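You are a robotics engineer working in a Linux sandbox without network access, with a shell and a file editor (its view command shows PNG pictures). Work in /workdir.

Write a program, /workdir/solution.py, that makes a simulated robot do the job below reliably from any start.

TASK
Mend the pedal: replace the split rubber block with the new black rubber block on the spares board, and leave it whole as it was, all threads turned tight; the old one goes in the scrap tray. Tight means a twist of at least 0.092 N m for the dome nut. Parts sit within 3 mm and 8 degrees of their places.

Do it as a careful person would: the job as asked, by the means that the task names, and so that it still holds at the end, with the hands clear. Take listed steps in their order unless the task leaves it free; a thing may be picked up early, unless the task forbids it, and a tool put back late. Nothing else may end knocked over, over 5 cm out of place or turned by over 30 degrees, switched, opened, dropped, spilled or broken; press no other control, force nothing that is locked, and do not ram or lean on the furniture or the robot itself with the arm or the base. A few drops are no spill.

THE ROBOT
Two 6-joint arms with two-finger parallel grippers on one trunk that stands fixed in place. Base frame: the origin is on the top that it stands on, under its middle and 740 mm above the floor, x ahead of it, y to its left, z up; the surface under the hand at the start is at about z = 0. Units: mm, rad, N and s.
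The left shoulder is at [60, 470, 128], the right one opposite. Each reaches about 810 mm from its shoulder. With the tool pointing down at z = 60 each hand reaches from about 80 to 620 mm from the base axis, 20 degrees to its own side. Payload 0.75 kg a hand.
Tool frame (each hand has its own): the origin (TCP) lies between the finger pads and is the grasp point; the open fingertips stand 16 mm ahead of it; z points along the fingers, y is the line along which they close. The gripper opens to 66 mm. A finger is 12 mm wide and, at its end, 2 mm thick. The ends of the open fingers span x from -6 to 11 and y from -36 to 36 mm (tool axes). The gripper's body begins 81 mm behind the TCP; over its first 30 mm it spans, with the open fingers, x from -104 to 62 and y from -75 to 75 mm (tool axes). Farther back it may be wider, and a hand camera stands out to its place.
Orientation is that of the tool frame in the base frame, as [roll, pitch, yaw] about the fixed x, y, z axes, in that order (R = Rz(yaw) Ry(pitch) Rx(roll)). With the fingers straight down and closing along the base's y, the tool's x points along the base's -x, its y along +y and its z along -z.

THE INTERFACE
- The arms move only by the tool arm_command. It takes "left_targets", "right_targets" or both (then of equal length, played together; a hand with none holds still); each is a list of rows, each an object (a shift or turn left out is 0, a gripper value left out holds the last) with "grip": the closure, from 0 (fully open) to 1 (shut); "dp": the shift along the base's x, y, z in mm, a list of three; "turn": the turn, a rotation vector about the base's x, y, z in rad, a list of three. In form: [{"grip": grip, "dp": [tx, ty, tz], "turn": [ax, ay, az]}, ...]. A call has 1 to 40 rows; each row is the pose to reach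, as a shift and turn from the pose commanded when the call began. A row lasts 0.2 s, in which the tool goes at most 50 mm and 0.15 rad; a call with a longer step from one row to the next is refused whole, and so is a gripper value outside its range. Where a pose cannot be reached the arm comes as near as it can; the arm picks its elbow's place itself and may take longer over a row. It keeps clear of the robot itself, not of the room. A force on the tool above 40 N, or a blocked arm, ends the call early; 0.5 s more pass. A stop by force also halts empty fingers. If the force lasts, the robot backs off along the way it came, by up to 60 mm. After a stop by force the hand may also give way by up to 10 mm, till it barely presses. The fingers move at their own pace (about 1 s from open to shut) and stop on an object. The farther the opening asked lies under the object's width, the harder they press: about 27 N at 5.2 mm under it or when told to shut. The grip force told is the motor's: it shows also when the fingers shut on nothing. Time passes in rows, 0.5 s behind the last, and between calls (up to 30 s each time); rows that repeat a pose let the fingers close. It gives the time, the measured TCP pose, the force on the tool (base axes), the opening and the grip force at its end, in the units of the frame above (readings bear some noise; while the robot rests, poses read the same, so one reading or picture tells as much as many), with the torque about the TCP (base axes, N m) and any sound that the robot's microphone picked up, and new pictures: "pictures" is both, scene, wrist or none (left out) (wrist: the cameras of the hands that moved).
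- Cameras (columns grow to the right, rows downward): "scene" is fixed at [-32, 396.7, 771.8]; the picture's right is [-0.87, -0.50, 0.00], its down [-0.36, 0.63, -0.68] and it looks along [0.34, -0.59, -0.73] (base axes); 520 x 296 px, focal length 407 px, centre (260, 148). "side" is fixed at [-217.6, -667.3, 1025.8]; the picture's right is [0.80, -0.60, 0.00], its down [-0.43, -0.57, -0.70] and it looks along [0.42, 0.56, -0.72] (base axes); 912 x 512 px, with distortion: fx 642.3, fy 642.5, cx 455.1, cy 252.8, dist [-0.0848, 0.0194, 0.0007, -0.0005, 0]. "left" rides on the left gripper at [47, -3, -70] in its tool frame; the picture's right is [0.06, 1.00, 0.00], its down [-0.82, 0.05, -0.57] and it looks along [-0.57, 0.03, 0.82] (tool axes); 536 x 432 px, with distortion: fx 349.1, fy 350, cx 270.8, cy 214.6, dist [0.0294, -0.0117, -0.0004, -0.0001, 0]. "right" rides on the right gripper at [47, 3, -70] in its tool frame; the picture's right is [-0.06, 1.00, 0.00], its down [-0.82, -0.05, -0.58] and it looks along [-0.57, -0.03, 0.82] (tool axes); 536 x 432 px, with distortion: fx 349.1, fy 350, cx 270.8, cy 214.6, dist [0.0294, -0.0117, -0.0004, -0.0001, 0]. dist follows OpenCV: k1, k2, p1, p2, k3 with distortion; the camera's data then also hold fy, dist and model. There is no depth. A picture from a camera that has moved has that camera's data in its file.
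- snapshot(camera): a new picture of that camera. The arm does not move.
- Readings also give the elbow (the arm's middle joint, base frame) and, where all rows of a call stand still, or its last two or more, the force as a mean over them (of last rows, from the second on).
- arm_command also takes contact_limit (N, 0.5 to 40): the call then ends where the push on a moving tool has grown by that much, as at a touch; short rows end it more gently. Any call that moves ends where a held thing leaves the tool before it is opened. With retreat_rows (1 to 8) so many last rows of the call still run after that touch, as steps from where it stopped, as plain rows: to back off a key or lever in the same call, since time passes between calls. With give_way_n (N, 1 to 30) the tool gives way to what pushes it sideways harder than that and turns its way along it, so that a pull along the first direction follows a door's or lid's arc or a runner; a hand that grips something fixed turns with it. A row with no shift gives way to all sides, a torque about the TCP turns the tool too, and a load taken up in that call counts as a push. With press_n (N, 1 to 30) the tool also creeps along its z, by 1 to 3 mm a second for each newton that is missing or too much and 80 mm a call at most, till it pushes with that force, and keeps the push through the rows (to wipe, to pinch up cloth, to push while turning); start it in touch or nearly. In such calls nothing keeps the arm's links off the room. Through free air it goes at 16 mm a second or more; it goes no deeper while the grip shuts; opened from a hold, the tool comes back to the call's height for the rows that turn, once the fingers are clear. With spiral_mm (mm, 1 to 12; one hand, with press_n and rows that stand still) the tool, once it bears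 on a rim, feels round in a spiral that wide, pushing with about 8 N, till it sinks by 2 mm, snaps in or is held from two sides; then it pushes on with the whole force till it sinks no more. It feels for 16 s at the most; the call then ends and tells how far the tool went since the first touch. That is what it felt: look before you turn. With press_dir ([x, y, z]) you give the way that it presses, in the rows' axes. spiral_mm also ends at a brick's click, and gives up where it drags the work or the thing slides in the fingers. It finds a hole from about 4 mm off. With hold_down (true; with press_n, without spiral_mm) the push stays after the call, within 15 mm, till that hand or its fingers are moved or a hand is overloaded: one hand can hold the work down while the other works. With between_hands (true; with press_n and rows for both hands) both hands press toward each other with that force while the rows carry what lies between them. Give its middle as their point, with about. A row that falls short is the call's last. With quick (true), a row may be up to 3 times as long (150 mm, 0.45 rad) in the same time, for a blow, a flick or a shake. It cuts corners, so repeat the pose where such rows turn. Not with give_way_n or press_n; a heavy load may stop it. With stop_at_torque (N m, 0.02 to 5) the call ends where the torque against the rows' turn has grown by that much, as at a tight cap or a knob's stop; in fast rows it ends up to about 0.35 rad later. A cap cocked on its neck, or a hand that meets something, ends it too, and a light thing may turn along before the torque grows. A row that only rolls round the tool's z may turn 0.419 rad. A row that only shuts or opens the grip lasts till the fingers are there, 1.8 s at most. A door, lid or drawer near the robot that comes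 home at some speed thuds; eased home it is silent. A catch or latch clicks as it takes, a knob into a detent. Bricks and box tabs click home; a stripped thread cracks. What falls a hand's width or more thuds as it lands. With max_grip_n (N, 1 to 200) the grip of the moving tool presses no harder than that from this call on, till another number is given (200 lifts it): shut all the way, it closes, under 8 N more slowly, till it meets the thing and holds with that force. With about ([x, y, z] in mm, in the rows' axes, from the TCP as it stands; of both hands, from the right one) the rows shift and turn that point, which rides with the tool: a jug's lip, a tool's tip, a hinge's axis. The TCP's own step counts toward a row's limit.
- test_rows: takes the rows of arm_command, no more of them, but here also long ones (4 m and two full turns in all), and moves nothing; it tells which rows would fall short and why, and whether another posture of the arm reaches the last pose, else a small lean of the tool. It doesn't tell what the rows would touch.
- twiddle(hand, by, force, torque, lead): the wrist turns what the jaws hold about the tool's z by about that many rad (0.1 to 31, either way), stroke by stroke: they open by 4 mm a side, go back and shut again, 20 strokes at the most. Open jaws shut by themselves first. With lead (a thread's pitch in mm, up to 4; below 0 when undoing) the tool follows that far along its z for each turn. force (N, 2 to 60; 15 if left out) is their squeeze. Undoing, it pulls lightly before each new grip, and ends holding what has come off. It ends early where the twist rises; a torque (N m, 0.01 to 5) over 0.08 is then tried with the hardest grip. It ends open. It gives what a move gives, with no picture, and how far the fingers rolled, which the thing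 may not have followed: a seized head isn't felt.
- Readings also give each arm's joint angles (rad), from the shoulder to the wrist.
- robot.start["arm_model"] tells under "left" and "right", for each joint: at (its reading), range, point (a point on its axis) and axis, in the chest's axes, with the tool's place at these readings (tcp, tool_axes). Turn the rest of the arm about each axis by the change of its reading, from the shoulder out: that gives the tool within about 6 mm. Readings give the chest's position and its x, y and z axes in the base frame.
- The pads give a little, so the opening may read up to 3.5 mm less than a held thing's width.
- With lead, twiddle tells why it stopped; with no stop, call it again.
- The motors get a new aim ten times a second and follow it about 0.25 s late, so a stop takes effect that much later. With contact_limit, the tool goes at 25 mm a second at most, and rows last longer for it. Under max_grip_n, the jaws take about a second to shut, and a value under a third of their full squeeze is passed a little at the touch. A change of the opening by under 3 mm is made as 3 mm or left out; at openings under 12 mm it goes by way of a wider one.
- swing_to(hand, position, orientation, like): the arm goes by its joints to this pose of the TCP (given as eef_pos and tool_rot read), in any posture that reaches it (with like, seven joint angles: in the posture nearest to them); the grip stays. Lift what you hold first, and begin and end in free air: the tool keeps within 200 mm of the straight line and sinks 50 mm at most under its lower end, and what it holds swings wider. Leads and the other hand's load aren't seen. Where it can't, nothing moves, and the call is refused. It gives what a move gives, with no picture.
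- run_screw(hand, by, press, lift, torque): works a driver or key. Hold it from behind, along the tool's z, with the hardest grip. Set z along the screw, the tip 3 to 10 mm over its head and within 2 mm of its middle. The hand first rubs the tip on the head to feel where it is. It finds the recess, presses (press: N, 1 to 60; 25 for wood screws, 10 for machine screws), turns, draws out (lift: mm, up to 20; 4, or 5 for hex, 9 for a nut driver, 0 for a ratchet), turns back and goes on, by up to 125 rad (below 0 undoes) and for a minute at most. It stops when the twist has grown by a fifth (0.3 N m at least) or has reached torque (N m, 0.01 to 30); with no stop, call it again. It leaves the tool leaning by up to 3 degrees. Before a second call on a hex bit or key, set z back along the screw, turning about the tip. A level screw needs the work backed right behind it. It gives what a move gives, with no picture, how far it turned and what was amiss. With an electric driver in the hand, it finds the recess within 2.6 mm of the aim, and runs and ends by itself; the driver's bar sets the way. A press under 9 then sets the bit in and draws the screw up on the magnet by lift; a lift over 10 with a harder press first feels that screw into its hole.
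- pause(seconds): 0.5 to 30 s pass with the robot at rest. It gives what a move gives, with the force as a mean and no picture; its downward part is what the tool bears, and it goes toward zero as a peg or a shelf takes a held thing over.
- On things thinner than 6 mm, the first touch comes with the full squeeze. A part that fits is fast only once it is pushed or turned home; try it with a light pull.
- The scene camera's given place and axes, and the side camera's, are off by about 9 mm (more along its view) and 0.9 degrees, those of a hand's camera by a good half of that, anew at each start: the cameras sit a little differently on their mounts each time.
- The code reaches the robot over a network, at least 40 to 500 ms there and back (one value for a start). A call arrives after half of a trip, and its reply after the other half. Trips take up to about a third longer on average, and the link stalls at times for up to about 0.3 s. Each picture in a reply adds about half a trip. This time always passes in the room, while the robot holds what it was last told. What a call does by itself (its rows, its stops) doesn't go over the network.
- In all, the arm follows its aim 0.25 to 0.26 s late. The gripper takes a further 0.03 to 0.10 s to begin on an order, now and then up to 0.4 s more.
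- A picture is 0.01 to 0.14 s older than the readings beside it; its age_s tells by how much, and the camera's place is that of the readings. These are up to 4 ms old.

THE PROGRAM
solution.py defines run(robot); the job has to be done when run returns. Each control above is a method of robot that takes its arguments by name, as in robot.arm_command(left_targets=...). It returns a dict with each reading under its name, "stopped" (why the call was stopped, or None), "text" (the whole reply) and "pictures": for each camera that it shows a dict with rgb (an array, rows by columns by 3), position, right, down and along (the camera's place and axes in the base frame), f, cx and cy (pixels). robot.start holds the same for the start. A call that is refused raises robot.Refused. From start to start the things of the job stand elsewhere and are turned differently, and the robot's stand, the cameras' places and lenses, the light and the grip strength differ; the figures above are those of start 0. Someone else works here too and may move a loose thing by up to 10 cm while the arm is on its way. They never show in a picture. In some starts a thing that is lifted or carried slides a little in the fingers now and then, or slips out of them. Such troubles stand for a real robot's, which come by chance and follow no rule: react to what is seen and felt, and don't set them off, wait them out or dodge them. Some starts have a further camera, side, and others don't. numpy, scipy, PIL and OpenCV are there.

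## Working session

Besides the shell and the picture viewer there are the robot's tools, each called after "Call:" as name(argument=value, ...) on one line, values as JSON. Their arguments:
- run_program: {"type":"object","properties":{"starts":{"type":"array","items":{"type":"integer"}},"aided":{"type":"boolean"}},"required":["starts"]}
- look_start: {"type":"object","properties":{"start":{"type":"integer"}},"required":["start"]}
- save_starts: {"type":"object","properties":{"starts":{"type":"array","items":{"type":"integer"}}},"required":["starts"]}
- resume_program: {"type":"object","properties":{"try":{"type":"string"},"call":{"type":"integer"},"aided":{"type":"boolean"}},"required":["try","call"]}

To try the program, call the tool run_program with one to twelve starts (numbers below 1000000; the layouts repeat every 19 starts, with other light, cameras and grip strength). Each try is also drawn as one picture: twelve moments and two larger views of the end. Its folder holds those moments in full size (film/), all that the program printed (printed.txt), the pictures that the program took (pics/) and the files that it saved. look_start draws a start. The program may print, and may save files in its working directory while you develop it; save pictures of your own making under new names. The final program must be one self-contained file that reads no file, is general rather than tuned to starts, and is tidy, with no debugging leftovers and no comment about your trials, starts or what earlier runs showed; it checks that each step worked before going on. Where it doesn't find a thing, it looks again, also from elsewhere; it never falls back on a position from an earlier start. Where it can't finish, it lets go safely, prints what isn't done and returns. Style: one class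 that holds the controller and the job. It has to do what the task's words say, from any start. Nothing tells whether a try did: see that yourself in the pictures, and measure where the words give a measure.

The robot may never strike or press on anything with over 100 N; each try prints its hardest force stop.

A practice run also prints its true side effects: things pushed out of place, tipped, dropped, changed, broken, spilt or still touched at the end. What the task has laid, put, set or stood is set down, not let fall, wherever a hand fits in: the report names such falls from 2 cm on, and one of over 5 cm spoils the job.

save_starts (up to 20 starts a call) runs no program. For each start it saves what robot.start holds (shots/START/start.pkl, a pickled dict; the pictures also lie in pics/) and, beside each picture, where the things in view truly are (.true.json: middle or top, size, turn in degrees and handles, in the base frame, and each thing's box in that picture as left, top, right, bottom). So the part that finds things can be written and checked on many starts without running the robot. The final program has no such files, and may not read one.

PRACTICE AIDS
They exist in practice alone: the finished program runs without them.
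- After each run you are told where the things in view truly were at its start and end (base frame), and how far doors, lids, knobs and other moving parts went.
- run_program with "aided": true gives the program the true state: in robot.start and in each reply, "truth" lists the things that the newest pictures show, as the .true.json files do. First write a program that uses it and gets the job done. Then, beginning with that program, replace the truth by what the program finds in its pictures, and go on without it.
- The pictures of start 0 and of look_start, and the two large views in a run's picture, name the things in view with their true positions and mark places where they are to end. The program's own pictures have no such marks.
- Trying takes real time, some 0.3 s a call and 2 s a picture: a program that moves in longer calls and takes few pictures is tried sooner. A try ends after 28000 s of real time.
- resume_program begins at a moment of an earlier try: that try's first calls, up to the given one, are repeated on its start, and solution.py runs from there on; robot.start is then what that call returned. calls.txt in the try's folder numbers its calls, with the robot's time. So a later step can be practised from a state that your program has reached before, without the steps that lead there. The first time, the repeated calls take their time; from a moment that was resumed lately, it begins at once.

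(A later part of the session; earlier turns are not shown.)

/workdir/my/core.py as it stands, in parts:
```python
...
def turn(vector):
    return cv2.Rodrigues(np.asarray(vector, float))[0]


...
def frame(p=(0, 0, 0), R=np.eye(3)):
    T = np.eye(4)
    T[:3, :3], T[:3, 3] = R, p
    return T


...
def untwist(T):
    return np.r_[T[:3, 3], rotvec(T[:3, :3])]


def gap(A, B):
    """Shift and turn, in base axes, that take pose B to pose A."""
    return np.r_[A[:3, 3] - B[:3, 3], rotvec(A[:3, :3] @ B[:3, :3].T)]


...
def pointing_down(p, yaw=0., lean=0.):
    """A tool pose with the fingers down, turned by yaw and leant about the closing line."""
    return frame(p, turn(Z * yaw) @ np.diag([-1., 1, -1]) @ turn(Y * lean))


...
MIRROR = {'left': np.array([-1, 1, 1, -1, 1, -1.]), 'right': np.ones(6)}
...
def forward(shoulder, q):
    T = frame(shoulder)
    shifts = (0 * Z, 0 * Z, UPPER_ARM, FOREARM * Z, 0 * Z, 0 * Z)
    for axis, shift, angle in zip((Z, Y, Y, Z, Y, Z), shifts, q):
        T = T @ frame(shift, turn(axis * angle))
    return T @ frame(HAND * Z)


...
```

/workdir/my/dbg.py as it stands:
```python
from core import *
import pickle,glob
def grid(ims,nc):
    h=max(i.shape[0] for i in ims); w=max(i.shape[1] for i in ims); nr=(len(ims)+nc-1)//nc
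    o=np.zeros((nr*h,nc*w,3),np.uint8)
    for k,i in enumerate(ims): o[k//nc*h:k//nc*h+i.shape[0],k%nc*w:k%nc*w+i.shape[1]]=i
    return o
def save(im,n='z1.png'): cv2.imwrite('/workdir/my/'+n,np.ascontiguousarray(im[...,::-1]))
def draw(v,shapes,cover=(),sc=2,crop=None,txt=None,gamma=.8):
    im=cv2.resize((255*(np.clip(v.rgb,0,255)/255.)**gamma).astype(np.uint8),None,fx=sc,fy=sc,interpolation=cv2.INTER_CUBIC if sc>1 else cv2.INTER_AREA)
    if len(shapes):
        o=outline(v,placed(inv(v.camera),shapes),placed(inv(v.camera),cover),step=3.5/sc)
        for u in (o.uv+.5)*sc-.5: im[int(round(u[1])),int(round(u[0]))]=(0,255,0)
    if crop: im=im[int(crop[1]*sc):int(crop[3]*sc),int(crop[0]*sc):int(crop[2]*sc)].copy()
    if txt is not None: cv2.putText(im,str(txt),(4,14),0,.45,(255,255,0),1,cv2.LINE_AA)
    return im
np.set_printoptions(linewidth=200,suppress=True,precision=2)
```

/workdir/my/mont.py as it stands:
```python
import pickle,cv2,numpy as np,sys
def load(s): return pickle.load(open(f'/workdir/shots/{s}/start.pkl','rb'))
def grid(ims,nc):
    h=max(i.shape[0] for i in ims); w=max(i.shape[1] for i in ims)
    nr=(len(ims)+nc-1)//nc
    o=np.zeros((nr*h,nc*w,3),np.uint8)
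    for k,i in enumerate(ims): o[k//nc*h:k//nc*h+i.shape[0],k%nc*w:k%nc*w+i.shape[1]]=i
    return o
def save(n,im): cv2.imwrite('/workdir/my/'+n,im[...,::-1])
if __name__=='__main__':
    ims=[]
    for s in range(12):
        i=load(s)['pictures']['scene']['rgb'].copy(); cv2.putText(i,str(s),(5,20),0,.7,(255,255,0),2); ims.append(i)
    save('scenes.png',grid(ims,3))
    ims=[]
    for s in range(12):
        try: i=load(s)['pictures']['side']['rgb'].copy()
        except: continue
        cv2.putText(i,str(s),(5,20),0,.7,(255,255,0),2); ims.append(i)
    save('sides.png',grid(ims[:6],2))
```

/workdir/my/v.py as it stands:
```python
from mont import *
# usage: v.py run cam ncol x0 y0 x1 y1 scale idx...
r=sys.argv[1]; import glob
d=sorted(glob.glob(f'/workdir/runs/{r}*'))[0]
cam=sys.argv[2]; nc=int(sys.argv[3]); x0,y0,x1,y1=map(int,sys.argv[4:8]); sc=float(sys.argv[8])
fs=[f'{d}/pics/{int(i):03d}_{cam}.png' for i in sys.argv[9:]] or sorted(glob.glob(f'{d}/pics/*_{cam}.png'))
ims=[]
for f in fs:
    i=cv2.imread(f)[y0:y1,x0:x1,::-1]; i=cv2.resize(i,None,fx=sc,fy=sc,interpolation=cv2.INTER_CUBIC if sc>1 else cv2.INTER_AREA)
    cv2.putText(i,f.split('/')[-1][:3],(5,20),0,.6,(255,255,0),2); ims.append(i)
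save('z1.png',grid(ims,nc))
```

```bash
cd /workdir/runs; grep -v 'snapshot' 008_start4/log.txt | tail -32 | cut -c1-220; grep -m1 'out of reach' 008_start4/log.txt | cut -c90-700; cd ../my; cat > t10.py <<'E'
from core import *
import pickle,glob
np.set_printoptions(linewidth=200,suppress=True,precision=1)
def rd(o,h): return frame(o[h+'_eef_pos'],Rotation.from_euler('xyz',o[h+'_tool_rot']).as_matrix())
for r in sorted(glob.glob('/workdir/runs/004*')):
    L=pickle.load(open(r+'/log.pkl','rb'))
    for h,sg in(('left',1),('right',-1)):
        sh=np.array([60,470*sg,128.]); T0=rd(L[0][2],h); V=pointing_down(T0[:3,3],0)
        A=[];b=[]
        for l in L[1:]:
            if l[1]!=h: continue
            q=np.delete(l[2][h+'_joint angles'],2)*MIRROR[h]; qc=l[3]*MIRROR[h]
            C=forward(sh,qc); M=forward(sh,q); e=gap(M,C)[3:]
            A.append(np.c_[C[:3,:3],turn(Z*q[0])]); b.append(e)
        x=np.linalg.lstsq(np.vstack(A),np.concatenate(b),rcond=.05)[0]
        print(r[-7:],h[0],'tool-frame err',x[:3]*1e3,'arm-frame',x[3:]*1e3,'vertical-init would be',untwist(inv(T0)@V)[3:]*1e3)
E
python t10.py
```

```text
#139 arm l r1  t 266.2 p [242.0, 65.9, 154.3] F [-0.4, -1.6, -1.2] Tz -0.01 w 21.0 g 0.1 q6 3.056 
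#140 arm l r14  t 269.6 p [242.5, 65.0, 151.9] F [0.0, -2.7, 0.1] Tz 0.03 w 21.0 g 0.0 q6 -2.164 
#141 arm l r2  t 270.7 p [239.1, 68.7, 155.9] F [1.3, -4.5, 0.3] Tz -0.04 w 21.0 g 0.1 q6 -2.035 
    go [ 1.27 -1.99 -4.25  0.42 -0.13  0.4 ] lag [  -35.    -6.   -28.    12.    29. -1500.]
#142 arm l r1  t 271.5 p [240.9, 67.7, 153.5] F [-1.9, 3.3, -1.5] Tz 0.0 w 21.0 g 0.0 q6 -2.025 
    go [-0.51 -0.96 -1.88  0.45  0.29 -0.21] lag [  -40.    37.   -51.    18.    33. -1500.]
#143 arm l r1  t 272.5 p [241.4, 67.1, 152.8] F [-1.9, 3.4, -0.9] Tz -0.01 w 10.8 g 31.6 q6 -2.021 
#144 arm l r14  t 276.0 p [241.6, 65.0, 153.0] F [-2.9, 1.8, 8.8] Tz -0.03 w 10.8 g 31.6 q6 3.047 left hand out of reach, approached as far as the arm can: row 14 (row 14: joint 6 at its end (1 is at the shoulder); short
    10 off [ 1.14 -1.61  0.59] lag [  -52.    -3.     7.    50.   -30. -1664.] [([243.0, 67.0, 138.0], -38.0, 3), ([243.0, 0.0, 132.0], -90.0, 0)]
#146 arm l r2  t 277.2 p [242.1, 65.7, 153.1] F [-0.3, -3.0, -3.1] Tz 0.03 w 10.8 g 32.1 q6 3.06 
    pull 0.1019064384632884 [([243.0, 68.0, 138.0], -38.0, 3), ([243.0, 0.0, 132.0], -90.0, 0)] [([243.0, 34.0, 67.0], -91.0, 0)]
#149 arm l r1  t 278.4 p [242.1, 65.7, 153.5] F [-1.1, -0.2, -2.2] Tz 0.02 w 10.8 g 32.0 q6 3.046 
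#150 arm l r1  t 279.4 p [242.6, 66.0, 153.8] F [-0.8, 0.3, -1.7] Tz 0.03 w 21.0 g 0.1 q6 3.046 
#151 arm l r14  t 283.1 p [243.2, 64.7, 151.3] F [1.3, -2.5, 0.2] Tz -0.02 w 21.0 g 0.1 q6 -2.18 
#152 arm l r2  t 284.1 p [240.3, 70.2, 157.5] F [3.2, -3.9, 1.2] Tz -0.02 w 21.0 g 0.0 q6 -2.028 
    go [ 0.04 -3.47 -5.21  0.55  0.17 -0.11] lag [  -48.     2.   -39.    22.    37. -1643.]
#153 arm l r1  t 284.9 p [240.9, 67.0, 154.0] F [-1.7, 2.3, -0.1] Tz 0.01 w 21.0 g 0.0 q6 -2.023 
    go [-0.52 -0.25 -1.75  0.17  0.42 -0.22] lag [  -47.    40.   -56.    18.    43. -1640.]
#154 arm l r1  t 286.0 p [240.4, 66.5, 153.9] F [-1.8, 4.1, -0.5] Tz 0.01 w 12.6 g 31.5 q6 -2.019 
#155 arm l r14  t 289.4 p [241.6, 66.0, 153.6] F [-1.9, 2.0, 9.9] Tz -0.02 w 12.6 g 31.9 q6 3.053 left hand out of reach, approached as far as the arm can: row 14 (row 14: joint 6 at its end (1 is at the shoulder); short
    11 off [ 1.17 -0.62  0.57] lag [  -62.     0.     2.    51.   -27. -1800.] [([243.0, 67.0, 138.0], -123.0, 1), ([243.0, 0.0, 132.0], -90.0, 0)]
#157 arm l r2  t 290.6 p [241.9, 66.4, 155.7] F [-0.9, 0.5, -2.3] Tz 0.03 w 12.6 g 32.0 q6 3.061 
    pull 2.091536900355578 [([244.0, 68.0, 140.0], -122.0, 1), ([243.0, 0.0, 132.0], -90.0, 0)] [([243.0, 34.0, 67.0], -91.0, 0)]
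#160 arm l r1  t 291.9 p [241.3, 66.5, 153.8] F [2.2, -3.9, 7.9] Tz 0.01 w 12.6 g 32.1 q6 3.044 
#161 arm l r1  t 292.9 p [240.9, 67.2, 152.6] F [1.2, -2.1, 1.2] Tz 0.01 w 20.6 g 0.0 q6 3.044 
#162 arm l r14  t 296.4 p [239.7, 67.0, 144.3] F [0.1, 0.1, -1.0] Tz 0.0 w 20.6 g 0.1 q6 -2.169 
#163 arm l r2  t 297.4 p [241.6, 66.0, 164.5] F [0.5, -0.6, -1.7] Tz 0.0 w 20.6 g 0.0 q6 -2.037 
    go [ -1.21   0.79 -11.49   1.48   0.75   0.5 ] lag [  -52.     5.   -58.    25.    51. -1786.]
#164 arm l r1  t 298.2 p [240.6, 69.1, 152.7] F [0.4, 0.4, 1.7] Tz -0.01 w 20.6 g 0.0 q6 -2.021 
    go [-0.25 -2.37  0.2  -0.12  0.26 -0.27] lag [  -52.    46.   -53.    18.    55. -1780.]
#165 arm l r1  t 299.2 p [240.1, 66.9, 150.6] F [2.6, -4.3, 0.2] Tz -0.03 w 10.8 g 31.7 q6 -2.021 
#166 arm l r14  t 301.5 p [238.8, 78.2, 150.2] F [-0.1, 1.2, -0.2] Tz -0.02 w 0.0 g 24.9 q6 0.15 stopped in row 6 (left hand): the held thing left the tool; the commanded pose is now the measured one
 q6 3.054 left hand out of reach, approached as far as the arm can: row 14 (row 14: joint 6 at its end (1 is at the shoulder); short by 1.0 mm and 0.157 rad)
_start1 l tool-frame err [ 15.4 -11.5 -20.6] arm-frame [  2.7  23.3 -18.4] vertical-init would be [ 5.6 -5.  -0.6]
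_start1 r tool-frame err [-24.2  -8.9   9.3] arm-frame [-5.6 20.8  8. ] vertical-init would be [-10.6  -5.    1.6]
start13 l tool-frame err [ 14.8 -14.6  -5.4] arm-frame [ 1.5 31.3 -5. ] vertical-init would be [ 7.6 -7.  -0.6]
start13 r tool-frame err [-16.8 -12.5 -13.6] arm-frame [  4.   28.4 -13.5] vertical-init would be [-10.6  -9.    1.6]
start14 l tool-frame err [ 17.5 -15.6  14.5] arm-frame [-0.8 35.5 13.1] vertical-init would be [12.6 -7.   0.5]
start14 r tool-frame err [-27.4 -13.2  33.1] arm-frame [-8.9 31.5 32.1] vertical-init would be [-8.6 -5.   1.6]
start23 l tool-frame err [ 17.7 -12.1   3.8] arm-frame [ 2.7 27.3  4. ] vertical-init would be [ 8.6 -7.  -1.6]
start23 r tool-frame err [-16.9 -17.9  -3. ] arm-frame [ 2.2 32.9 -3.5] vertical-init would be [-10.6  -5.    0.6]
_start3 l tool-frame err [ 13.4  -8.4 -19. ] arm-frame [-0.8 26.8  7.9] vertical-init would be [10.6 -5.   0.6]
_start3 r tool-frame err [-22.  -10.9   2.9] arm-frame [-3.8 27.3  1.7] vertical-init would be [-10.6  -7.    1.6]
_start6 l tool-frame err [ 24.8 -11.9 -16. ] arm-frame [  4.5  28.1 -14.6] vertical-init would be [10.6 -7.  -1.6]
_start6 r tool-frame err [-18.1 -11.3   3.1] arm-frame [-1.8 28.1  3.3] vertical-init would be [-8.6 -7.   1.6]
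```

```bash
cd /workdir/runs; grep -E ' off |pull' 008_start4/log.txt | tail -9 | cut -c1-170; cd ../my; ls ../runs/008_start4/pics | grep left.png | tail -22 | tr '\n' ' '; python v.py 008_start4 left 4 170 60 370 260 1.7 58 60 65 68 88 116 131 145 156 158
```

```text
    7 off [ 0.3  -0.57 -0.18] lag [  -24.    -4.    19.    27.   -24. -1226.] [([243.0, 67.0, 138.0], 21.0, 1), ([243.0, 0.0, 132.0], -90.0, 0)]
    8 off [ 0.97 -0.63 -0.82] lag [  -31.    -2.    14.    41.   -31. -1374.] [([243.0, 67.0, 138.0], -158.0, 3), ([243.0, 0.0, 132.0], -90.0, 0)]
    pull 1.317333455799286 [([244.0, 68.0, 139.0], -158.0, 3), ([243.0, 0.0, 132.0], -90.0, 0)] [([243.0, 34.0, 67.0], -90.0, 0)]
    9 off [ 0.79 -1.15  1.74] lag [  -42.    -4.    15.    39.   -31. -1515.] [([243.0, 67.0, 138.0], 21.0, 3), ([243.0, 0.0, 132.0], -90.0, 0)]
    pull 0.37278961289180756 [([243.0, 68.0, 138.0], 22.0, 3), ([243.0, 0.0, 132.0], -90.0, 0)] [([243.0, 34.0, 67.0], -91.0, 0)]
    10 off [ 1.14 -1.61  0.59] lag [  -52.    -3.     7.    50.   -30. -1664.] [([243.0, 67.0, 138.0], -38.0, 3), ([243.0, 0.0, 132.0], -90.0, 0)]
    pull 0.1019064384632884 [([243.0, 68.0, 138.0], -38.0, 3), ([243.0, 0.0, 132.0], -90.0, 0)] [([243.0, 34.0, 67.0], -91.0, 0)]
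    11 off [ 1.17 -0.62  0.57] lag [  -62.     0.     2.    51.   -27. -1800.] [([243.0, 67.0, 138.0], -123.0, 1), ([243.0, 0.0, 132.0], -90.0, 0)]
    pull 2.091536900355578 [([244.0, 68.0, 140.0], -122.0, 1), ([243.0, 0.0, 132.0], -90.0, 0)] [([243.0, 34.0, 67.0], -91.0, 0)]
077_left.png 082_left.png 086_left.png 093_left.png 101_left.png 109_left.png 117_left.png 125_left.png 133_left.png 140_left.png 148_left.png 150_left.png 151_left.png 160_left.png 162_left.png 163_left.png 172_left.png 174_left.png 175_left.png 184_left.png 186_left.png 187_left.png [ WARN:0@0.008] global loadsave.cpp:275 findDecoder imread_('/workdir/runs/008_start4/pics/058_left.png'): can't open/read file: check file path/integrity
Traceback (most recent call last):
  File "/workdir/my/v.py", line 9, in <module>
    i=cv2.imread(f)[y0:y1,x0:x1,::-1]; i=cv2.resize(i,None,fx=sc,fy=sc,interpolation=cv2.INTER_CUBIC if sc>1 else cv2.INTER_AREA)
      ~~~~~~~~~~~~~^^^^^^^^^^^^^^^^^^
TypeError: 'NoneType' object is not subscriptable
```

```bash
cd /workdir/my; cat > v.py <<'E'
from dbg import *
import sys
# v.py run cam ncol x0 y0 x1 y1 scale [idx | a:b:c over the sorted list]
d=sorted(glob.glob(f'/workdir/runs/{sys.argv[1]}*'))[0]
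cam=sys.argv[2]; nc=int(sys.argv[3]); x0,y0,x1,y1=map(int,sys.argv[4:8]); sc=float(sys.argv[8])
al=sorted(glob.glob(f'{d}/pics/*_{cam}.png'),key=lambda f:int(f.split('/')[-1].split('_')[0])); fs=[]
for i in sys.argv[9:]:
    fs+=al[slice(*[int(x) if x else None for x in i.split(':')])] if ':' in i else [f'{d}/pics/{int(i):03d}_{cam}.png']
ims=[]
for f in fs or al:
    i=cv2.imread(f)[y0:y1,x0:x1,::-1]; i=cv2.resize(i,None,fx=sc,fy=sc,interpolation=cv2.INTER_CUBIC if sc>1 else cv2.INTER_AREA)
    cv2.putText(i,f.split('/')[-1].split('_')[0],(5,20),0,.6,(255,255,0),2); ims.append(i)
save(grid(ims,nc))
E
ls ../runs/008_start4/pics | grep left.png | tr '\n' ' '; sed -n '56,70p' ../runs/008_start4/calls.txt | cut -c1-120; python v.py 008_start4 left 4 170 40 370 240 1.7 13:17 125 140 148 186
```

```text
000_left.png 005_left.png 007_left.png 010_left.png 012_left.png 028_left.png 031_left.png 033_left.png 036_left.png 038_left.png 041_left.png 044_left.png 046_left.png 075_left.png 077_left.png 082_left.png 086_left.png 093_left.png 101_left.png 109_left.png 117_left.png 125_left.png 133_left.png 140_left.png 148_left.png 150_left.png 151_left.png 160_left.png 162_left.png 163_left.png 172_left.png 174_left.png 175_left.png 184_left.png 186_left.png 187_left.png 56 148.9 s arm_command
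57 149.8 s arm_command
58 149.9 s snapshot
59 150.8 s arm_command
60 150.9 s snapshot
61 152.1 s arm_command
62 152.9 s arm_command
63 153.8 s arm_command
64 154.6 s arm_command
65 154.7 s snapshot
66 155.8 s arm_command
67 159.3 s arm_command
68 159.5 s snapshot
69 160.6 s arm_command
70 164.0 s arm_command
```

View /workdir/my/z1.png

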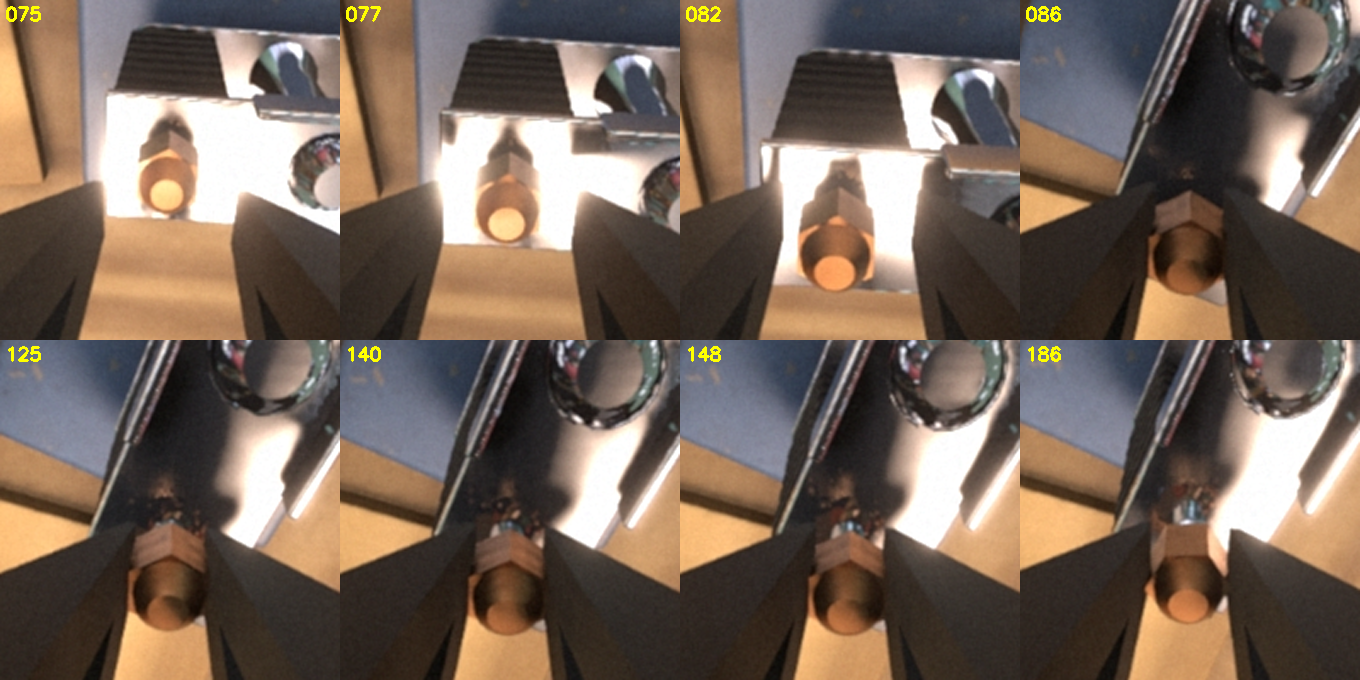

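```bash
cd /workdir; ls; ls my runs; cat my/core.py
```

```text
my
pics
runs
shots
solution.py
start0
my:
__pycache__
arm.py
bundle.py
cal.pkl
core.py
dbg.py
geo.py
harness.py
job.py
kin.py
mont.py
mount.pkl
old
t1.py
t10.py
t2.py
t3.py
t4.py
t5.py
t6.py
t7.py
t8.py
t9.py
v.py
vis.py
x.py
x2.py
z1.png
z2.png

runs:
002_start4
003_start4
004_start1
004_start13
004_start14
004_start23
004_start3
004_start6
005_start14
006_start0
006_start10
006_start11
006_start15
006_start16
006_start18
006_start2
006_start5
006_start7
006_start9
007_start16
007_start4
008_start4
import itertools
from types import SimpleNamespace as Record

import cv2
import numpy as np
from numpy.linalg import inv, norm
from scipy.ndimage import gaussian_filter1d
from scipy.optimize import least_squares
from scipy.spatial import ConvexHull
from scipy.spatial.transform import Rotation

# ---------------------------------------------------------------- poses (4 x 4; mm, rad)

X, Y, Z = np.eye(3)
PI = np.pi


def turn(vector):
    return cv2.Rodrigues(np.asarray(vector, float))[0]


def rotvec(R):
    return Rotation.from_matrix(R).as_rotvec()


def frame(p=(0, 0, 0), R=np.eye(3)):
    T = np.eye(4)
    T[:3, :3], T[:3, 3] = R, p
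    return T


def flat(x=0, y=0, z=0, yaw=0):
    return frame((x, y, z), turn(Z * yaw))


def spun(axis, angle):
    return frame(R=turn(axis * angle))


def carry(T, points):
    return np.asarray(points, float) @ T[:3, :3].T + T[:3, 3]


def twist(x):
    return frame(x[:3], turn(x[3:]))


def untwist(T):
    return np.r_[T[:3, 3], rotvec(T[:3, :3])]


def gap(A, B):
    """Shift and turn, in base axes, that take pose B to pose A."""
    return np.r_[A[:3, 3] - B[:3, 3], rotvec(A[:3, :3] @ B[:3, :3].T)]


def yaw_of(T):
    return np.arctan2(T[1, 0], T[0, 0])


def wrap(angle, period=2 * PI):
    return (angle + period / 2) % period - period / 2


def between(A, B, share):
    step = gap(B, A) * share
    return frame(A[:3, 3] + step[:3], turn(step[3:]) @ A[:3, :3])


def pointing_down(p, yaw=0., lean=0.):
    """A tool pose with the fingers down, turned by yaw and leant about the closing line."""
    return frame(p, turn(Z * yaw) @ np.diag([-1., 1, -1]) @ turn(Y * lean))


# ---------------------------------------------------------------- the arm

MIRROR = {'left': np.array([-1, 1, 1, -1, 1, -1.]), 'right': np.ones(6)}
UPPER_ARM, FOREARM, HAND, LONGEST = np.array([59.7, 0, 300]), 300., 199.7, 594.
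LOWEST = np.array([-2.9, -1.7, .36, -2.9, .25, -2.95])
HIGHEST = np.array([2.9, 1.17, 3., 2.9, 2.12, 2.95])
DEAD_BAND = np.array([.004, .017, .008, .004, .004, .004])


def forward(shoulder, q):
    T = frame(shoulder)
    shifts = (0 * Z, 0 * Z, UPPER_ARM, FOREARM * Z, 0 * Z, 0 * Z)
    for axis, shift, angle in zip((Z, Y, Y, Z, Y, Z), shifts, q):
        T = T @ frame(shift, turn(axis * angle))
    return T @ frame(HAND * Z)


def backward(shoulder, T, roll=0.):
    """Joint angles for a tool pose (elbow up, last joint nearest to roll), or None."""
    wrist = T[:3, 3] - HAND * T[:3, 2] - shoulder
    upper, span = norm(UPPER_ARM), norm(wrist)
    bend = (span ** 2 - upper ** 2 - FOREARM ** 2) / (2 * upper * FOREARM)
    if abs(bend) >= 1:
        return None
    bend, crank = np.arccos(bend), np.arctan2(UPPER_ARM[0], UPPER_ARM[2])
    waist = np.arctan2(wrist[1], wrist[0])
    lift = (np.arctan2(norm(wrist[:2]), wrist[2]) - crank
            - np.arctan2(FOREARM * np.sin(bend), upper + FOREARM * np.cos(bend)))
    R = (turn(Z * waist) @ turn(Y * (lift + bend + crank))).T @ T[:3, :3]
    return np.array([waist, lift, bend + crank, np.arctan2(R[1, 2], R[0, 2]),
                     np.arccos(np.clip(R[2, 2], -1, 1)),
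                     roll + wrap(np.arctan2(R[2, 1], -R[2, 0]) - roll)])


def reach_for(shoulder, T, roll=0., most=1.2):
    """Joint angles for a tool pose; at arm's length the tool leans as much as it has to."""
    out = T[:3, 3] - shoulder
    axis = np.cross(out, Z) / norm(out[:2])
    for lean in np.arange(0, most + .001, .004):
        R = turn(axis * lean) @ T[:3, :3]
        if norm(out - HAND * R[:, 2]) < LONGEST:
            return backward(shoulder, frame(T[:3, 3], R), roll)
    return None


# ---------------------------------------------------------------- shapes: lists of convex solids

def solid(points, tone='any', creases=True, cut=None):
    """The hull of the points. Its tone says how its outline stands out in a picture.

    cut: a height at which it is only cut off, and has no edges.
    """
    points = np.asarray(points, float)
    hull = ConvexHull(points)
    planes = hull.equations
    edges = [(np.delete(corners, k), (planes[i], planes[j]))
             for i, (corners, beside) in enumerate(zip(hull.simplices, hull.neighbors))
             for k, j in enumerate(beside) if j > i and planes[i, :3] @ planes[j, :3] < .9999]
    edges = [edge for edge in edges if (points[edge[0], 2] != cut).any()]
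    ends, faces = (np.array(column) for column in zip(*edges))
    sharp = ((faces[:, 0, :3] * faces[:, 1, :3]).sum(1) < .9) & creases
    return Record(points=points, ends=ends, faces=faces, sharp=sharp, tone=tone,
                  planes=np.unique(planes.round(5), axis=0))


def placed(T, shape):
    back = inv(T)
    return [Record(points=carry(T, s.points), ends=s.ends, faces=s.faces @ back, sharp=s.sharp,
                   tone=s.tone, planes=s.planes @ back) for s in shape]


def apart(shape, other):
    """A lower bound of the distance between two shapes."""
    def beyond(a, b):
        return (b.points @ a.planes[:, :3].T + a.planes[:, 3]).min(0).max()
    return min((max(beyond(a, b), beyond(b, a)) for a in shape for b in other), default=np.inf)


def box(length, width, z0, z1, x=0., y=0.):
    return [(x + a * length / 2, y + b * width / 2, z)
            for a in (-1, 1) for b in (-1, 1) for z in (z0, z1)]


def lathe(rings, sides=16):
    angles = (np.arange(sides) + .5) * 2 * PI / sides
    return [(r * np.cos(a), r * np.sin(a), z) for r, z in rings for a in angles]


TIP = 16.2
FINGER = np.array([(8.47, -.05, TIP), (8.47, 1.52, TIP), (-1.51, -.05, TIP), (-1.51, 1.52, TIP),
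                   (14.49, 2.98, -14), (14.49, 14.94, -14), (-12.38, 2.98, -14), (-12.38, 14.94, -14)])
FINGER_END = [[solid(FINGER * (1, side, 1), 'dark', False, -14)] for side in (-1, 1)]
FINGER_WHOLE = [[solid(np.vstack([FINGER[:4], FINGER[:4] + 2.2 * (FINGER[4:] - FINGER[:4])])
                       * (1, side, 1))] for side in (-1, 1)]


def fingers(width, halves=FINGER_WHOLE):
    return placed(flat(y=-width / 2), halves[0]) + placed(flat(y=width / 2), halves[1])


HAND_BODY = [solid(box(166, 150, -140, -81, x=-21)), solid(box(46, 46, -81, -60, x=50)),
             solid(box(56, 130, -81, -50)), solid(box(90, 90, -240, -140))]
POLE = [solid(lathe([(56, 0), (56, 85)], 8)), solid(lathe([(32, 85), (32, 900)], 8))]
TABLE = [solid(box(3000, 3000, -300, 0))]

# The pedal's frame stands on the table under its middle, with x along the row of rods.
RODS, BLOCK_SEAT, PLATE_SEAT, NUT_SEAT = 34., 88., 121., 124.
FAR_EDGE = 520.
HOLDER = [solid(box(128.8, 98.8, 0, 35), 'blue')]
SPINDLE = [solid(lathe([(7.6, 124.4), (3.9, 134)]))]
BLOCK = [solid(box(23.5, 23.5, -33, 33), 'dark', False)]
SPLIT_BLOCK = [solid(box(23.5, 23.5, -33, 33), 'any', False)]
PLATE = [solid(box(93.4, 26.4, 0, 3.4))] + [solid(box(35.7, 1.4, 0, 10.7, y=y)) for y in (-13.8, 13.8)]
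NUT = [solid(lathe([(6.95, 0), (6.95, 10.5)], 6)), solid(lathe([(5.6, 10.5), (3.05, 15.5)]))]
TRAY = [solid(box(150, 120, 0, 30), 'red')]
BOARD = [solid(box(180, 140, 0, 12))]
LEAFLET = [solid(box(193, 440, 0, 1, x=96.5) + box(2, 440, 264, 265, x=96.5))]


# ---------------------------------------------------------------- fitting shapes to pictures

def make_view(picture):
    """A picture without distortion, with its camera."""
    rgb, f = picture['rgb'], picture['f']
    K = np.array([[f, 0, picture['cx']], [0, f, picture['cy']], [0, 0, 1]])
    if 'dist' in picture:
        lens = K.copy()
        lens[1, 1] = picture['fy']
        maps = cv2.initUndistortRectifyMap(lens, np.asarray(picture['dist'], float), None, K,
                                           rgb.shape[1::-1], cv2.CV_32FC1)
        rgb = cv2.remap(rgb, *maps, cv2.INTER_CUBIC, borderMode=cv2.BORDER_REPLICATE)
    axes = np.array([picture['right'], picture['down'], picture['along']]).T
    return Record(rgb=rgb, f=f, centre=K[:2, 2] - .5, size=np.array(rgb.shape[1::-1]),
                  camera=frame(picture['position'], Rotation.from_matrix(axes).as_matrix()))


def pixels(view, P):
    return P[..., :2] / np.maximum(P[..., 2:], 1e-3) * view.f + view.centre


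def hidden(P, shape, margin=0.):
    """Which points (camera frame) lie behind a solid of the shape."""
    behind = np.zeros(len(P), bool)
    for s in shape:
        slope = P @ s.planes[:, :3].T
        slope[np.abs(slope) < 1e-9] = 1e-9
        t = (margin - .03 - s.planes[:, 3]) / slope
        behind |= np.where(slope < 0, t, 0).max(1) < np.minimum(np.where(slope > 0, t, 1).min(1), 1)
    return behind


def outline(view, shape, cover=(), step=4.):
    """Points along the visible edges of a shape (camera frame), with their outward normals."""
    rows = []
    for k, s in enumerate(shape):
        front = s.faces[:, :, 3] > 0
        rim = front[:, 0] != front[:, 1]
        A, B = s.points[s.ends[:, 0]], s.points[s.ends[:, 1]]
        use = (rim | (front.all(1) & s.sharp)) & (A[:, 2] > 8) & (B[:, 2] > 8)
        A, B, rim = A[use], B[use], rim[use]
        along = pixels(view, B) - pixels(view, A)
        length = norm(along, axis=1) + 1e-9
        count = np.clip(np.round(length / step), 1, 200).astype(int)
        edge = np.repeat(np.arange(len(count)), count)
        t = (np.arange(count.sum()) - np.repeat(np.cumsum(count) - count, count) + .5) / count[edge]
        P = A[edge] + t[:, None] * (B - A)[edge]
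        N = (along[:, ::-1] * (1, -1) / length[:, None])[edge]
        N *= np.sign((N * (pixels(view, P) - pixels(view, s.points.mean(0)))).sum(1))[:, None]
        rows.append(np.c_[P, N, (length / count / step)[edge], rim[edge], np.full(len(edge), k)])
    rows = np.vstack(rows)
    uv = pixels(view, rows[:, :3])
    rows = rows[((uv > 3) & (uv < view.size - 4)).all(1)]
    rows = rows[~hidden(rows[:, :3], shape) & ~hidden(rows[:, :3], cover, .8)]
    part = rows[:, 7].astype(int)
    tone = np.where(rows[:, 6] > 0, np.array([s.tone for s in shape])[part], 'any')
    return Record(P=rows[:, :3], uv=pixels(view, rows[:, :3]), N=rows[:, 3:5], weight=rows[:, 5],
                  part=part, tone=tone)


def edges_across(view, line, reach):
    """Offsets and strengths (0 to 1) of the picture's edges across each point of an outline."""
    step = max(.5, reach / 20)
    offsets = np.arange(-reach, reach + step / 2, step)
    profile, rgb = 0, view.rgb.astype(np.float32)
    for aside in (-1.5, 0, 1.5):
        at = (line.uv + aside * line.N[:, ::-1] * (1, -1))[:, None] + offsets[:, None] * line.N[:, None]
        profile = profile + cv2.remap(rgb, at.astype(np.float32), None, cv2.INTER_LINEAR,
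                                      borderMode=cv2.BORDER_REPLICATE) / 3
    blur = max(.7 / step, .8)
    slope = gaussian_filter1d(profile, blur, axis=1, order=1, mode='nearest') * blur * 2.5
    slope /= gaussian_filter1d(profile, 3 * blur, axis=1, mode='nearest').mean(2, keepdims=True) + 30
    r = norm(slope, axis=2) / 1.7
    for tone, colour in (('blue', (1, 0, -1)), ('dark', (1 / 3, 1 / 3, 1 / 3))):
        r[line.tone == tone] = np.maximum(slope[line.tone == tone] @ colour, 0)
    before, r, after = r[:, :-2], r[:, 1:-1], r[:, 2:]
    fine = np.clip(.5 * (before - after) / np.minimum(before - 2 * r + after, -1e-9), -1, 1)
    return offsets[1:-1] + fine * step, ((r >= before) & (r > after)) * r ** 2 / (r ** 2 + .12 ** 2)


def fit(view, shape, pose, spread, cover=(), reaches=(10, 6, 3, 3), expected=None):
    """Moves a shape from pose till its edges lie on those of the picture.

    spread: how far (3 shifts, 3 turns, in the shape's own axes) it may be from the expected pose.
    """
    to_camera = inv(view.camera)
    T, T0 = to_camera @ pose, to_camera @ (pose if expected is None else expected)
    cover = placed(to_camera, cover)
    prior = np.diag(1 / np.asarray(spread, float) ** 2)
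    for reach in reaches:
        line = outline(view, placed(T, shape), cover)
        if len(line.P) < 6:
            return Record(pose=pose, score=0., length=0., info=np.zeros((6, 6)))
        offsets, strength = edges_across(view, line, reach + 2)
        M = carry(inv(T), line.P)
        for sigma in np.geomspace(reach * .6, max(reach * .2, .6), 6):
            P = carry(T, M)
            off = offsets - ((pixels(view, P) - line.uv) * line.N).sum(1)[:, None]
            pull = strength * np.exp(-.5 * (off / sigma) ** 2)
            total = pull.sum(1)
            weight = line.weight * total / (total + .3) / (2 * sigma) ** 2
            G = np.c_[line.N, -(line.N * P[:, :2]).sum(1) / P[:, 2]] * (view.f / P[:, 2:]) @ T[:3, :3]
            J = np.c_[G, np.cross(M, G)]
            info = J.T @ (J * weight[:, None])
            drive = J.T @ (weight * (pull * off).sum(1) / (total + 1e-9)) - prior @ untwist(inv(T0) @ T)
            T = T @ twist(np.linalg.solve(info + prior, drive))
    hits = (strength * np.exp(-.5 * off ** 2)).max(1)
    return Record(pose=view.camera @ T, score=hits @ line.weight / line.weight.sum(),
                  length=line.weight.sum(), info=info)


# ---------------------------------------------------------------- finding things by their colour

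def painted(view, shape):
    """The pixels that a shape covers."""
    image = np.zeros(view.rgb.shape[:2], np.uint8)
    to_camera = inv(view.camera)
    for s in shape:
        P = carry(to_camera, s.points)
        P = P[P[:, 2] > 5]
        if len(P) > 2:
            corners = np.round(np.clip(pixels(view, P), -3e4, 3e4) * 8).astype(np.int32)
            cv2.fillConvexPoly(image, cv2.convexHull(corners), 1, shift=3)
    return image > 0


def grown(mask, by):
    return cv2.dilate(mask.astype(np.uint8), np.ones((2 * by + 1,) * 2, np.uint8)) > 0


def ground(view, uv, height):
    """Where a pixel's ray comes down to a height."""
    ray = view.camera[:3, :3] @ np.r_[(uv - view.centre) / view.f, 1]
    return view.camera[:3, 3] + ray * (height - view.camera[2, 3]) / min(ray[2], -.1)


def colours(view):
    """Masks of the colours that tell the things apart, measured against the table's wood."""
    level = np.log(cv2.GaussianBlur(view.rgb, (0, 0), 1) + np.float32(8))
    red, yellow = level[..., 0] - level[..., 1], level[..., 1] - level[..., 2]
    light = level.mean(2)
    usual = np.array([.27, .34, 4.8])
    samples = np.stack([red, yellow, light], -1)[::6, ::6].reshape(-1, 3)
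    for radius in (.18, .13, .1):
        near = samples[(norm(samples[:, :2] - usual[:2], axis=1) < radius) & (samples[:, 2] > 3.9)]
        if len(near) > 300:
            usual = np.median(near, axis=0)
    red, yellow, light = red - usual[0], yellow - usual[1], light - usual[2]
    return {'wood': (np.hypot(red, yellow) < .14) & (light > -.7),
            'dark': light < -.75,
            'blue': (red + yellow < -.56) & (yellow < -.28) & (light > -1),
            'red': (red - 1.2 * yellow > .42) & (yellow < -.06) & (light > -1),
            'white': (np.hypot(red + .18, yellow + .24) < .11) & (light > -.1)}


def patches(view, tone, cover):
    clear, masks = ~grown(painted(view, cover), 3), colours(view)
    return Record(tone=tone, clear=clear, own=masks[tone] & clear, wood=masks['wood'])


def slide(view, masks, shape, T, rounds):
    """Slides a shape over the table onto the patch of its colour, and rates how well it fills it."""
    body = np.vstack([s.points for s in shape if s.tone == masks.tone])
    middle = body.mean(0)
    window = middle + (body - middle) * 1.25 + np.sign(body - middle) * 4

    def shown(*parts):
        return painted(view, [Record(points=carry(T, points)) for points in parts])

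    def centre(patch):
        m = cv2.moments(patch.view(np.uint8), True)
        return ground(view, np.array([m['m10'], m['m01']]) / m['m00'], carry(T, middle)[2])

    for left in range(rounds, -1, -1):
        seen = masks.clear & ~shown(*(s.points for s in shape if s.tone != masks.tone))
        expected, around = shown(body) & seen, shown(window) & seen
        patch = around & masks.own
        if not expected.any() or not patch.any():
            return Record(pose=T, overlap=0., share=0.)
        if left:
            T = frame((centre(patch) - centre(expected)) * (1, 1, 0)) @ T
    ring = around & ~expected
    on_wood = min(1, 4 * (ring & masks.wood).sum() / (ring.sum() + 1))
    return Record(pose=T, overlap=on_wood * (expected & patch).sum() / (expected | patch).sum(),
                  share=expected.sum() / area_of(view, carry(T, body)))


def area_of(view, points):
    uv = pixels(view, carry(inv(view.camera), points))
    return cv2.contourArea(cv2.convexHull(uv.astype(np.float32))) + 1


def match(view, shape, rests, cover):
    """Poses on the table in which a shape fills a patch of its first solid's colour, the best first.

    rests: the ways in which it may stand, as poses over the origin.
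    """
    masks, found = patches(view, shape[0].tone, cover), []
    _, _, stats, centres = cv2.connectedComponentsWithStats(grown(masks.own, 1).view(np.uint8))
    for k in np.argsort(-stats[1:, 4])[:12] + 1:
        trials = []
        for rest in rests:
            points = carry(rest, shape[0].points)
            spot = ground(view, centres[k], points[:, 2].mean()) * (1, 1, 0)
            if spot[0] < FAR_EDGE and .15 < stats[k, 4] / area_of(view, points + spot) < 3:
                trials += [slide(view, masks, shape, flat(*spot, yaw) @ rest, 2)
                           for yaw in np.arange(0, PI, PI / 8)]
        if trials:
            best = max(trials, key=lambda m: m.overlap)
            for step in (PI / 16, PI / 32):
                T = best.pose
                best = max((slide(view, masks, shape, frame(T[:3, 3], turn(Z * a) @ T[:3, :3]), 2)
                            for a in (-step, 0, step)), key=lambda m: m.overlap)
            found.append(best)
    return sorted((m for m in found if m.share > .3 and m.overlap > .5), key=lambda m: -m.overlap)


# ---------------------------------------------------------------- a plan of the table

CELL = 4.
CELLS = np.stack(np.meshgrid(np.arange(40, 640, CELL), np.arange(-440, 480, CELL), [0.], indexing='ij'),
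                 -1)[:, :, 0]


def table_plan(views, covers):
    """For each cell of the table, the share of the pictures that show there wood, paper and an edge."""
    counts = np.zeros((4,) + CELLS.shape[:2], np.float32)
    for view, cover in zip(views, covers):
        masks, clear = colours(view), ~grown(painted(view, cover), 4)
        light = np.log(cv2.GaussianBlur(view.rgb, (0, 0), 1).mean(2) + 8)
        edges = grown(np.abs(light - cv2.GaussianBlur(light, (0, 0), 3)) > .06, 2)
        P = carry(inv(view.camera), CELLS)
        near = (P[..., 2] > 0) & (norm(P, axis=2) < 640)
        uv = pixels(view, P).astype(np.float32)
        for count, mask in zip(counts, (masks['wood'], masks['white'], edges, clear)):
            count += near * cv2.remap((mask & clear).view(np.uint8), uv, None, cv2.INTER_NEAREST)
    wood, paper, edges = counts[:3] / np.maximum(counts[3], 1)
    return Record(wood=wood, paper=paper, edges=edges)


def leaflet_on(plan):
    """The pose of the standing leaflet: the foot line of the largest patch of paper."""
    paper = (plan.paper > .4) & (plan.wood < .25)
    paper = cv2.morphologyEx(paper.view(np.uint8), cv2.MORPH_OPEN, np.ones((2, 2), np.uint8))
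    count, labels, stats, _ = cv2.connectedComponentsWithStats(grown(paper, 2).view(np.uint8))
    if count < 2 or stats[1:, 4].max() * CELL ** 2 < 15000:
        return None
    points = CELLS[(labels == 1 + np.argmax(stats[1:, 4])) & (paper > 0)]

    def depth(yaw):
        behind = points @ turn(Z * yaw)[:, 0]
        return behind.mean() - np.percentile(behind, 3)

    T = spun(Z, min(np.arange(-.5, .5, .02), key=depth))
    points = carry(inv(T), points)
    foot = np.percentile(points[:, 0], 2)
    return T @ flat(foot, np.percentile(points[points[:, 0] < foot + 40, 1], (1, 99)).mean())


def board_on(plan):
    """The pose of the spares board: a rectangle of edges round plain wood."""
    edges = plan.edges * (cv2.blur(plan.wood, (5, 5)) > .6)
    around = np.mgrid[-32:33, -32:33].transpose(1, 2, 0) * CELL
    best = .25, None
    for yaw in np.arange(0, PI, PI / 60):
        out = (np.abs(around @ turn(Z * yaw)[:2, :2]) - (90, 70)).max(2)
        rim, inside = (np.float32(m / m.sum()) for m in (np.abs(out) < 5, out < -12))
        score = (cv2.filter2D(edges, -1, rim - inside, borderType=cv2.BORDER_CONSTANT)
                 * cv2.filter2D(plan.wood, -1, inside, borderType=cv2.BORDER_CONSTANT))
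        if score.max() > best[0]:
            best = score.max(), flat(*CELLS.reshape(-1, 3)[np.argmax(score)], yaw)
    return best[1]
```

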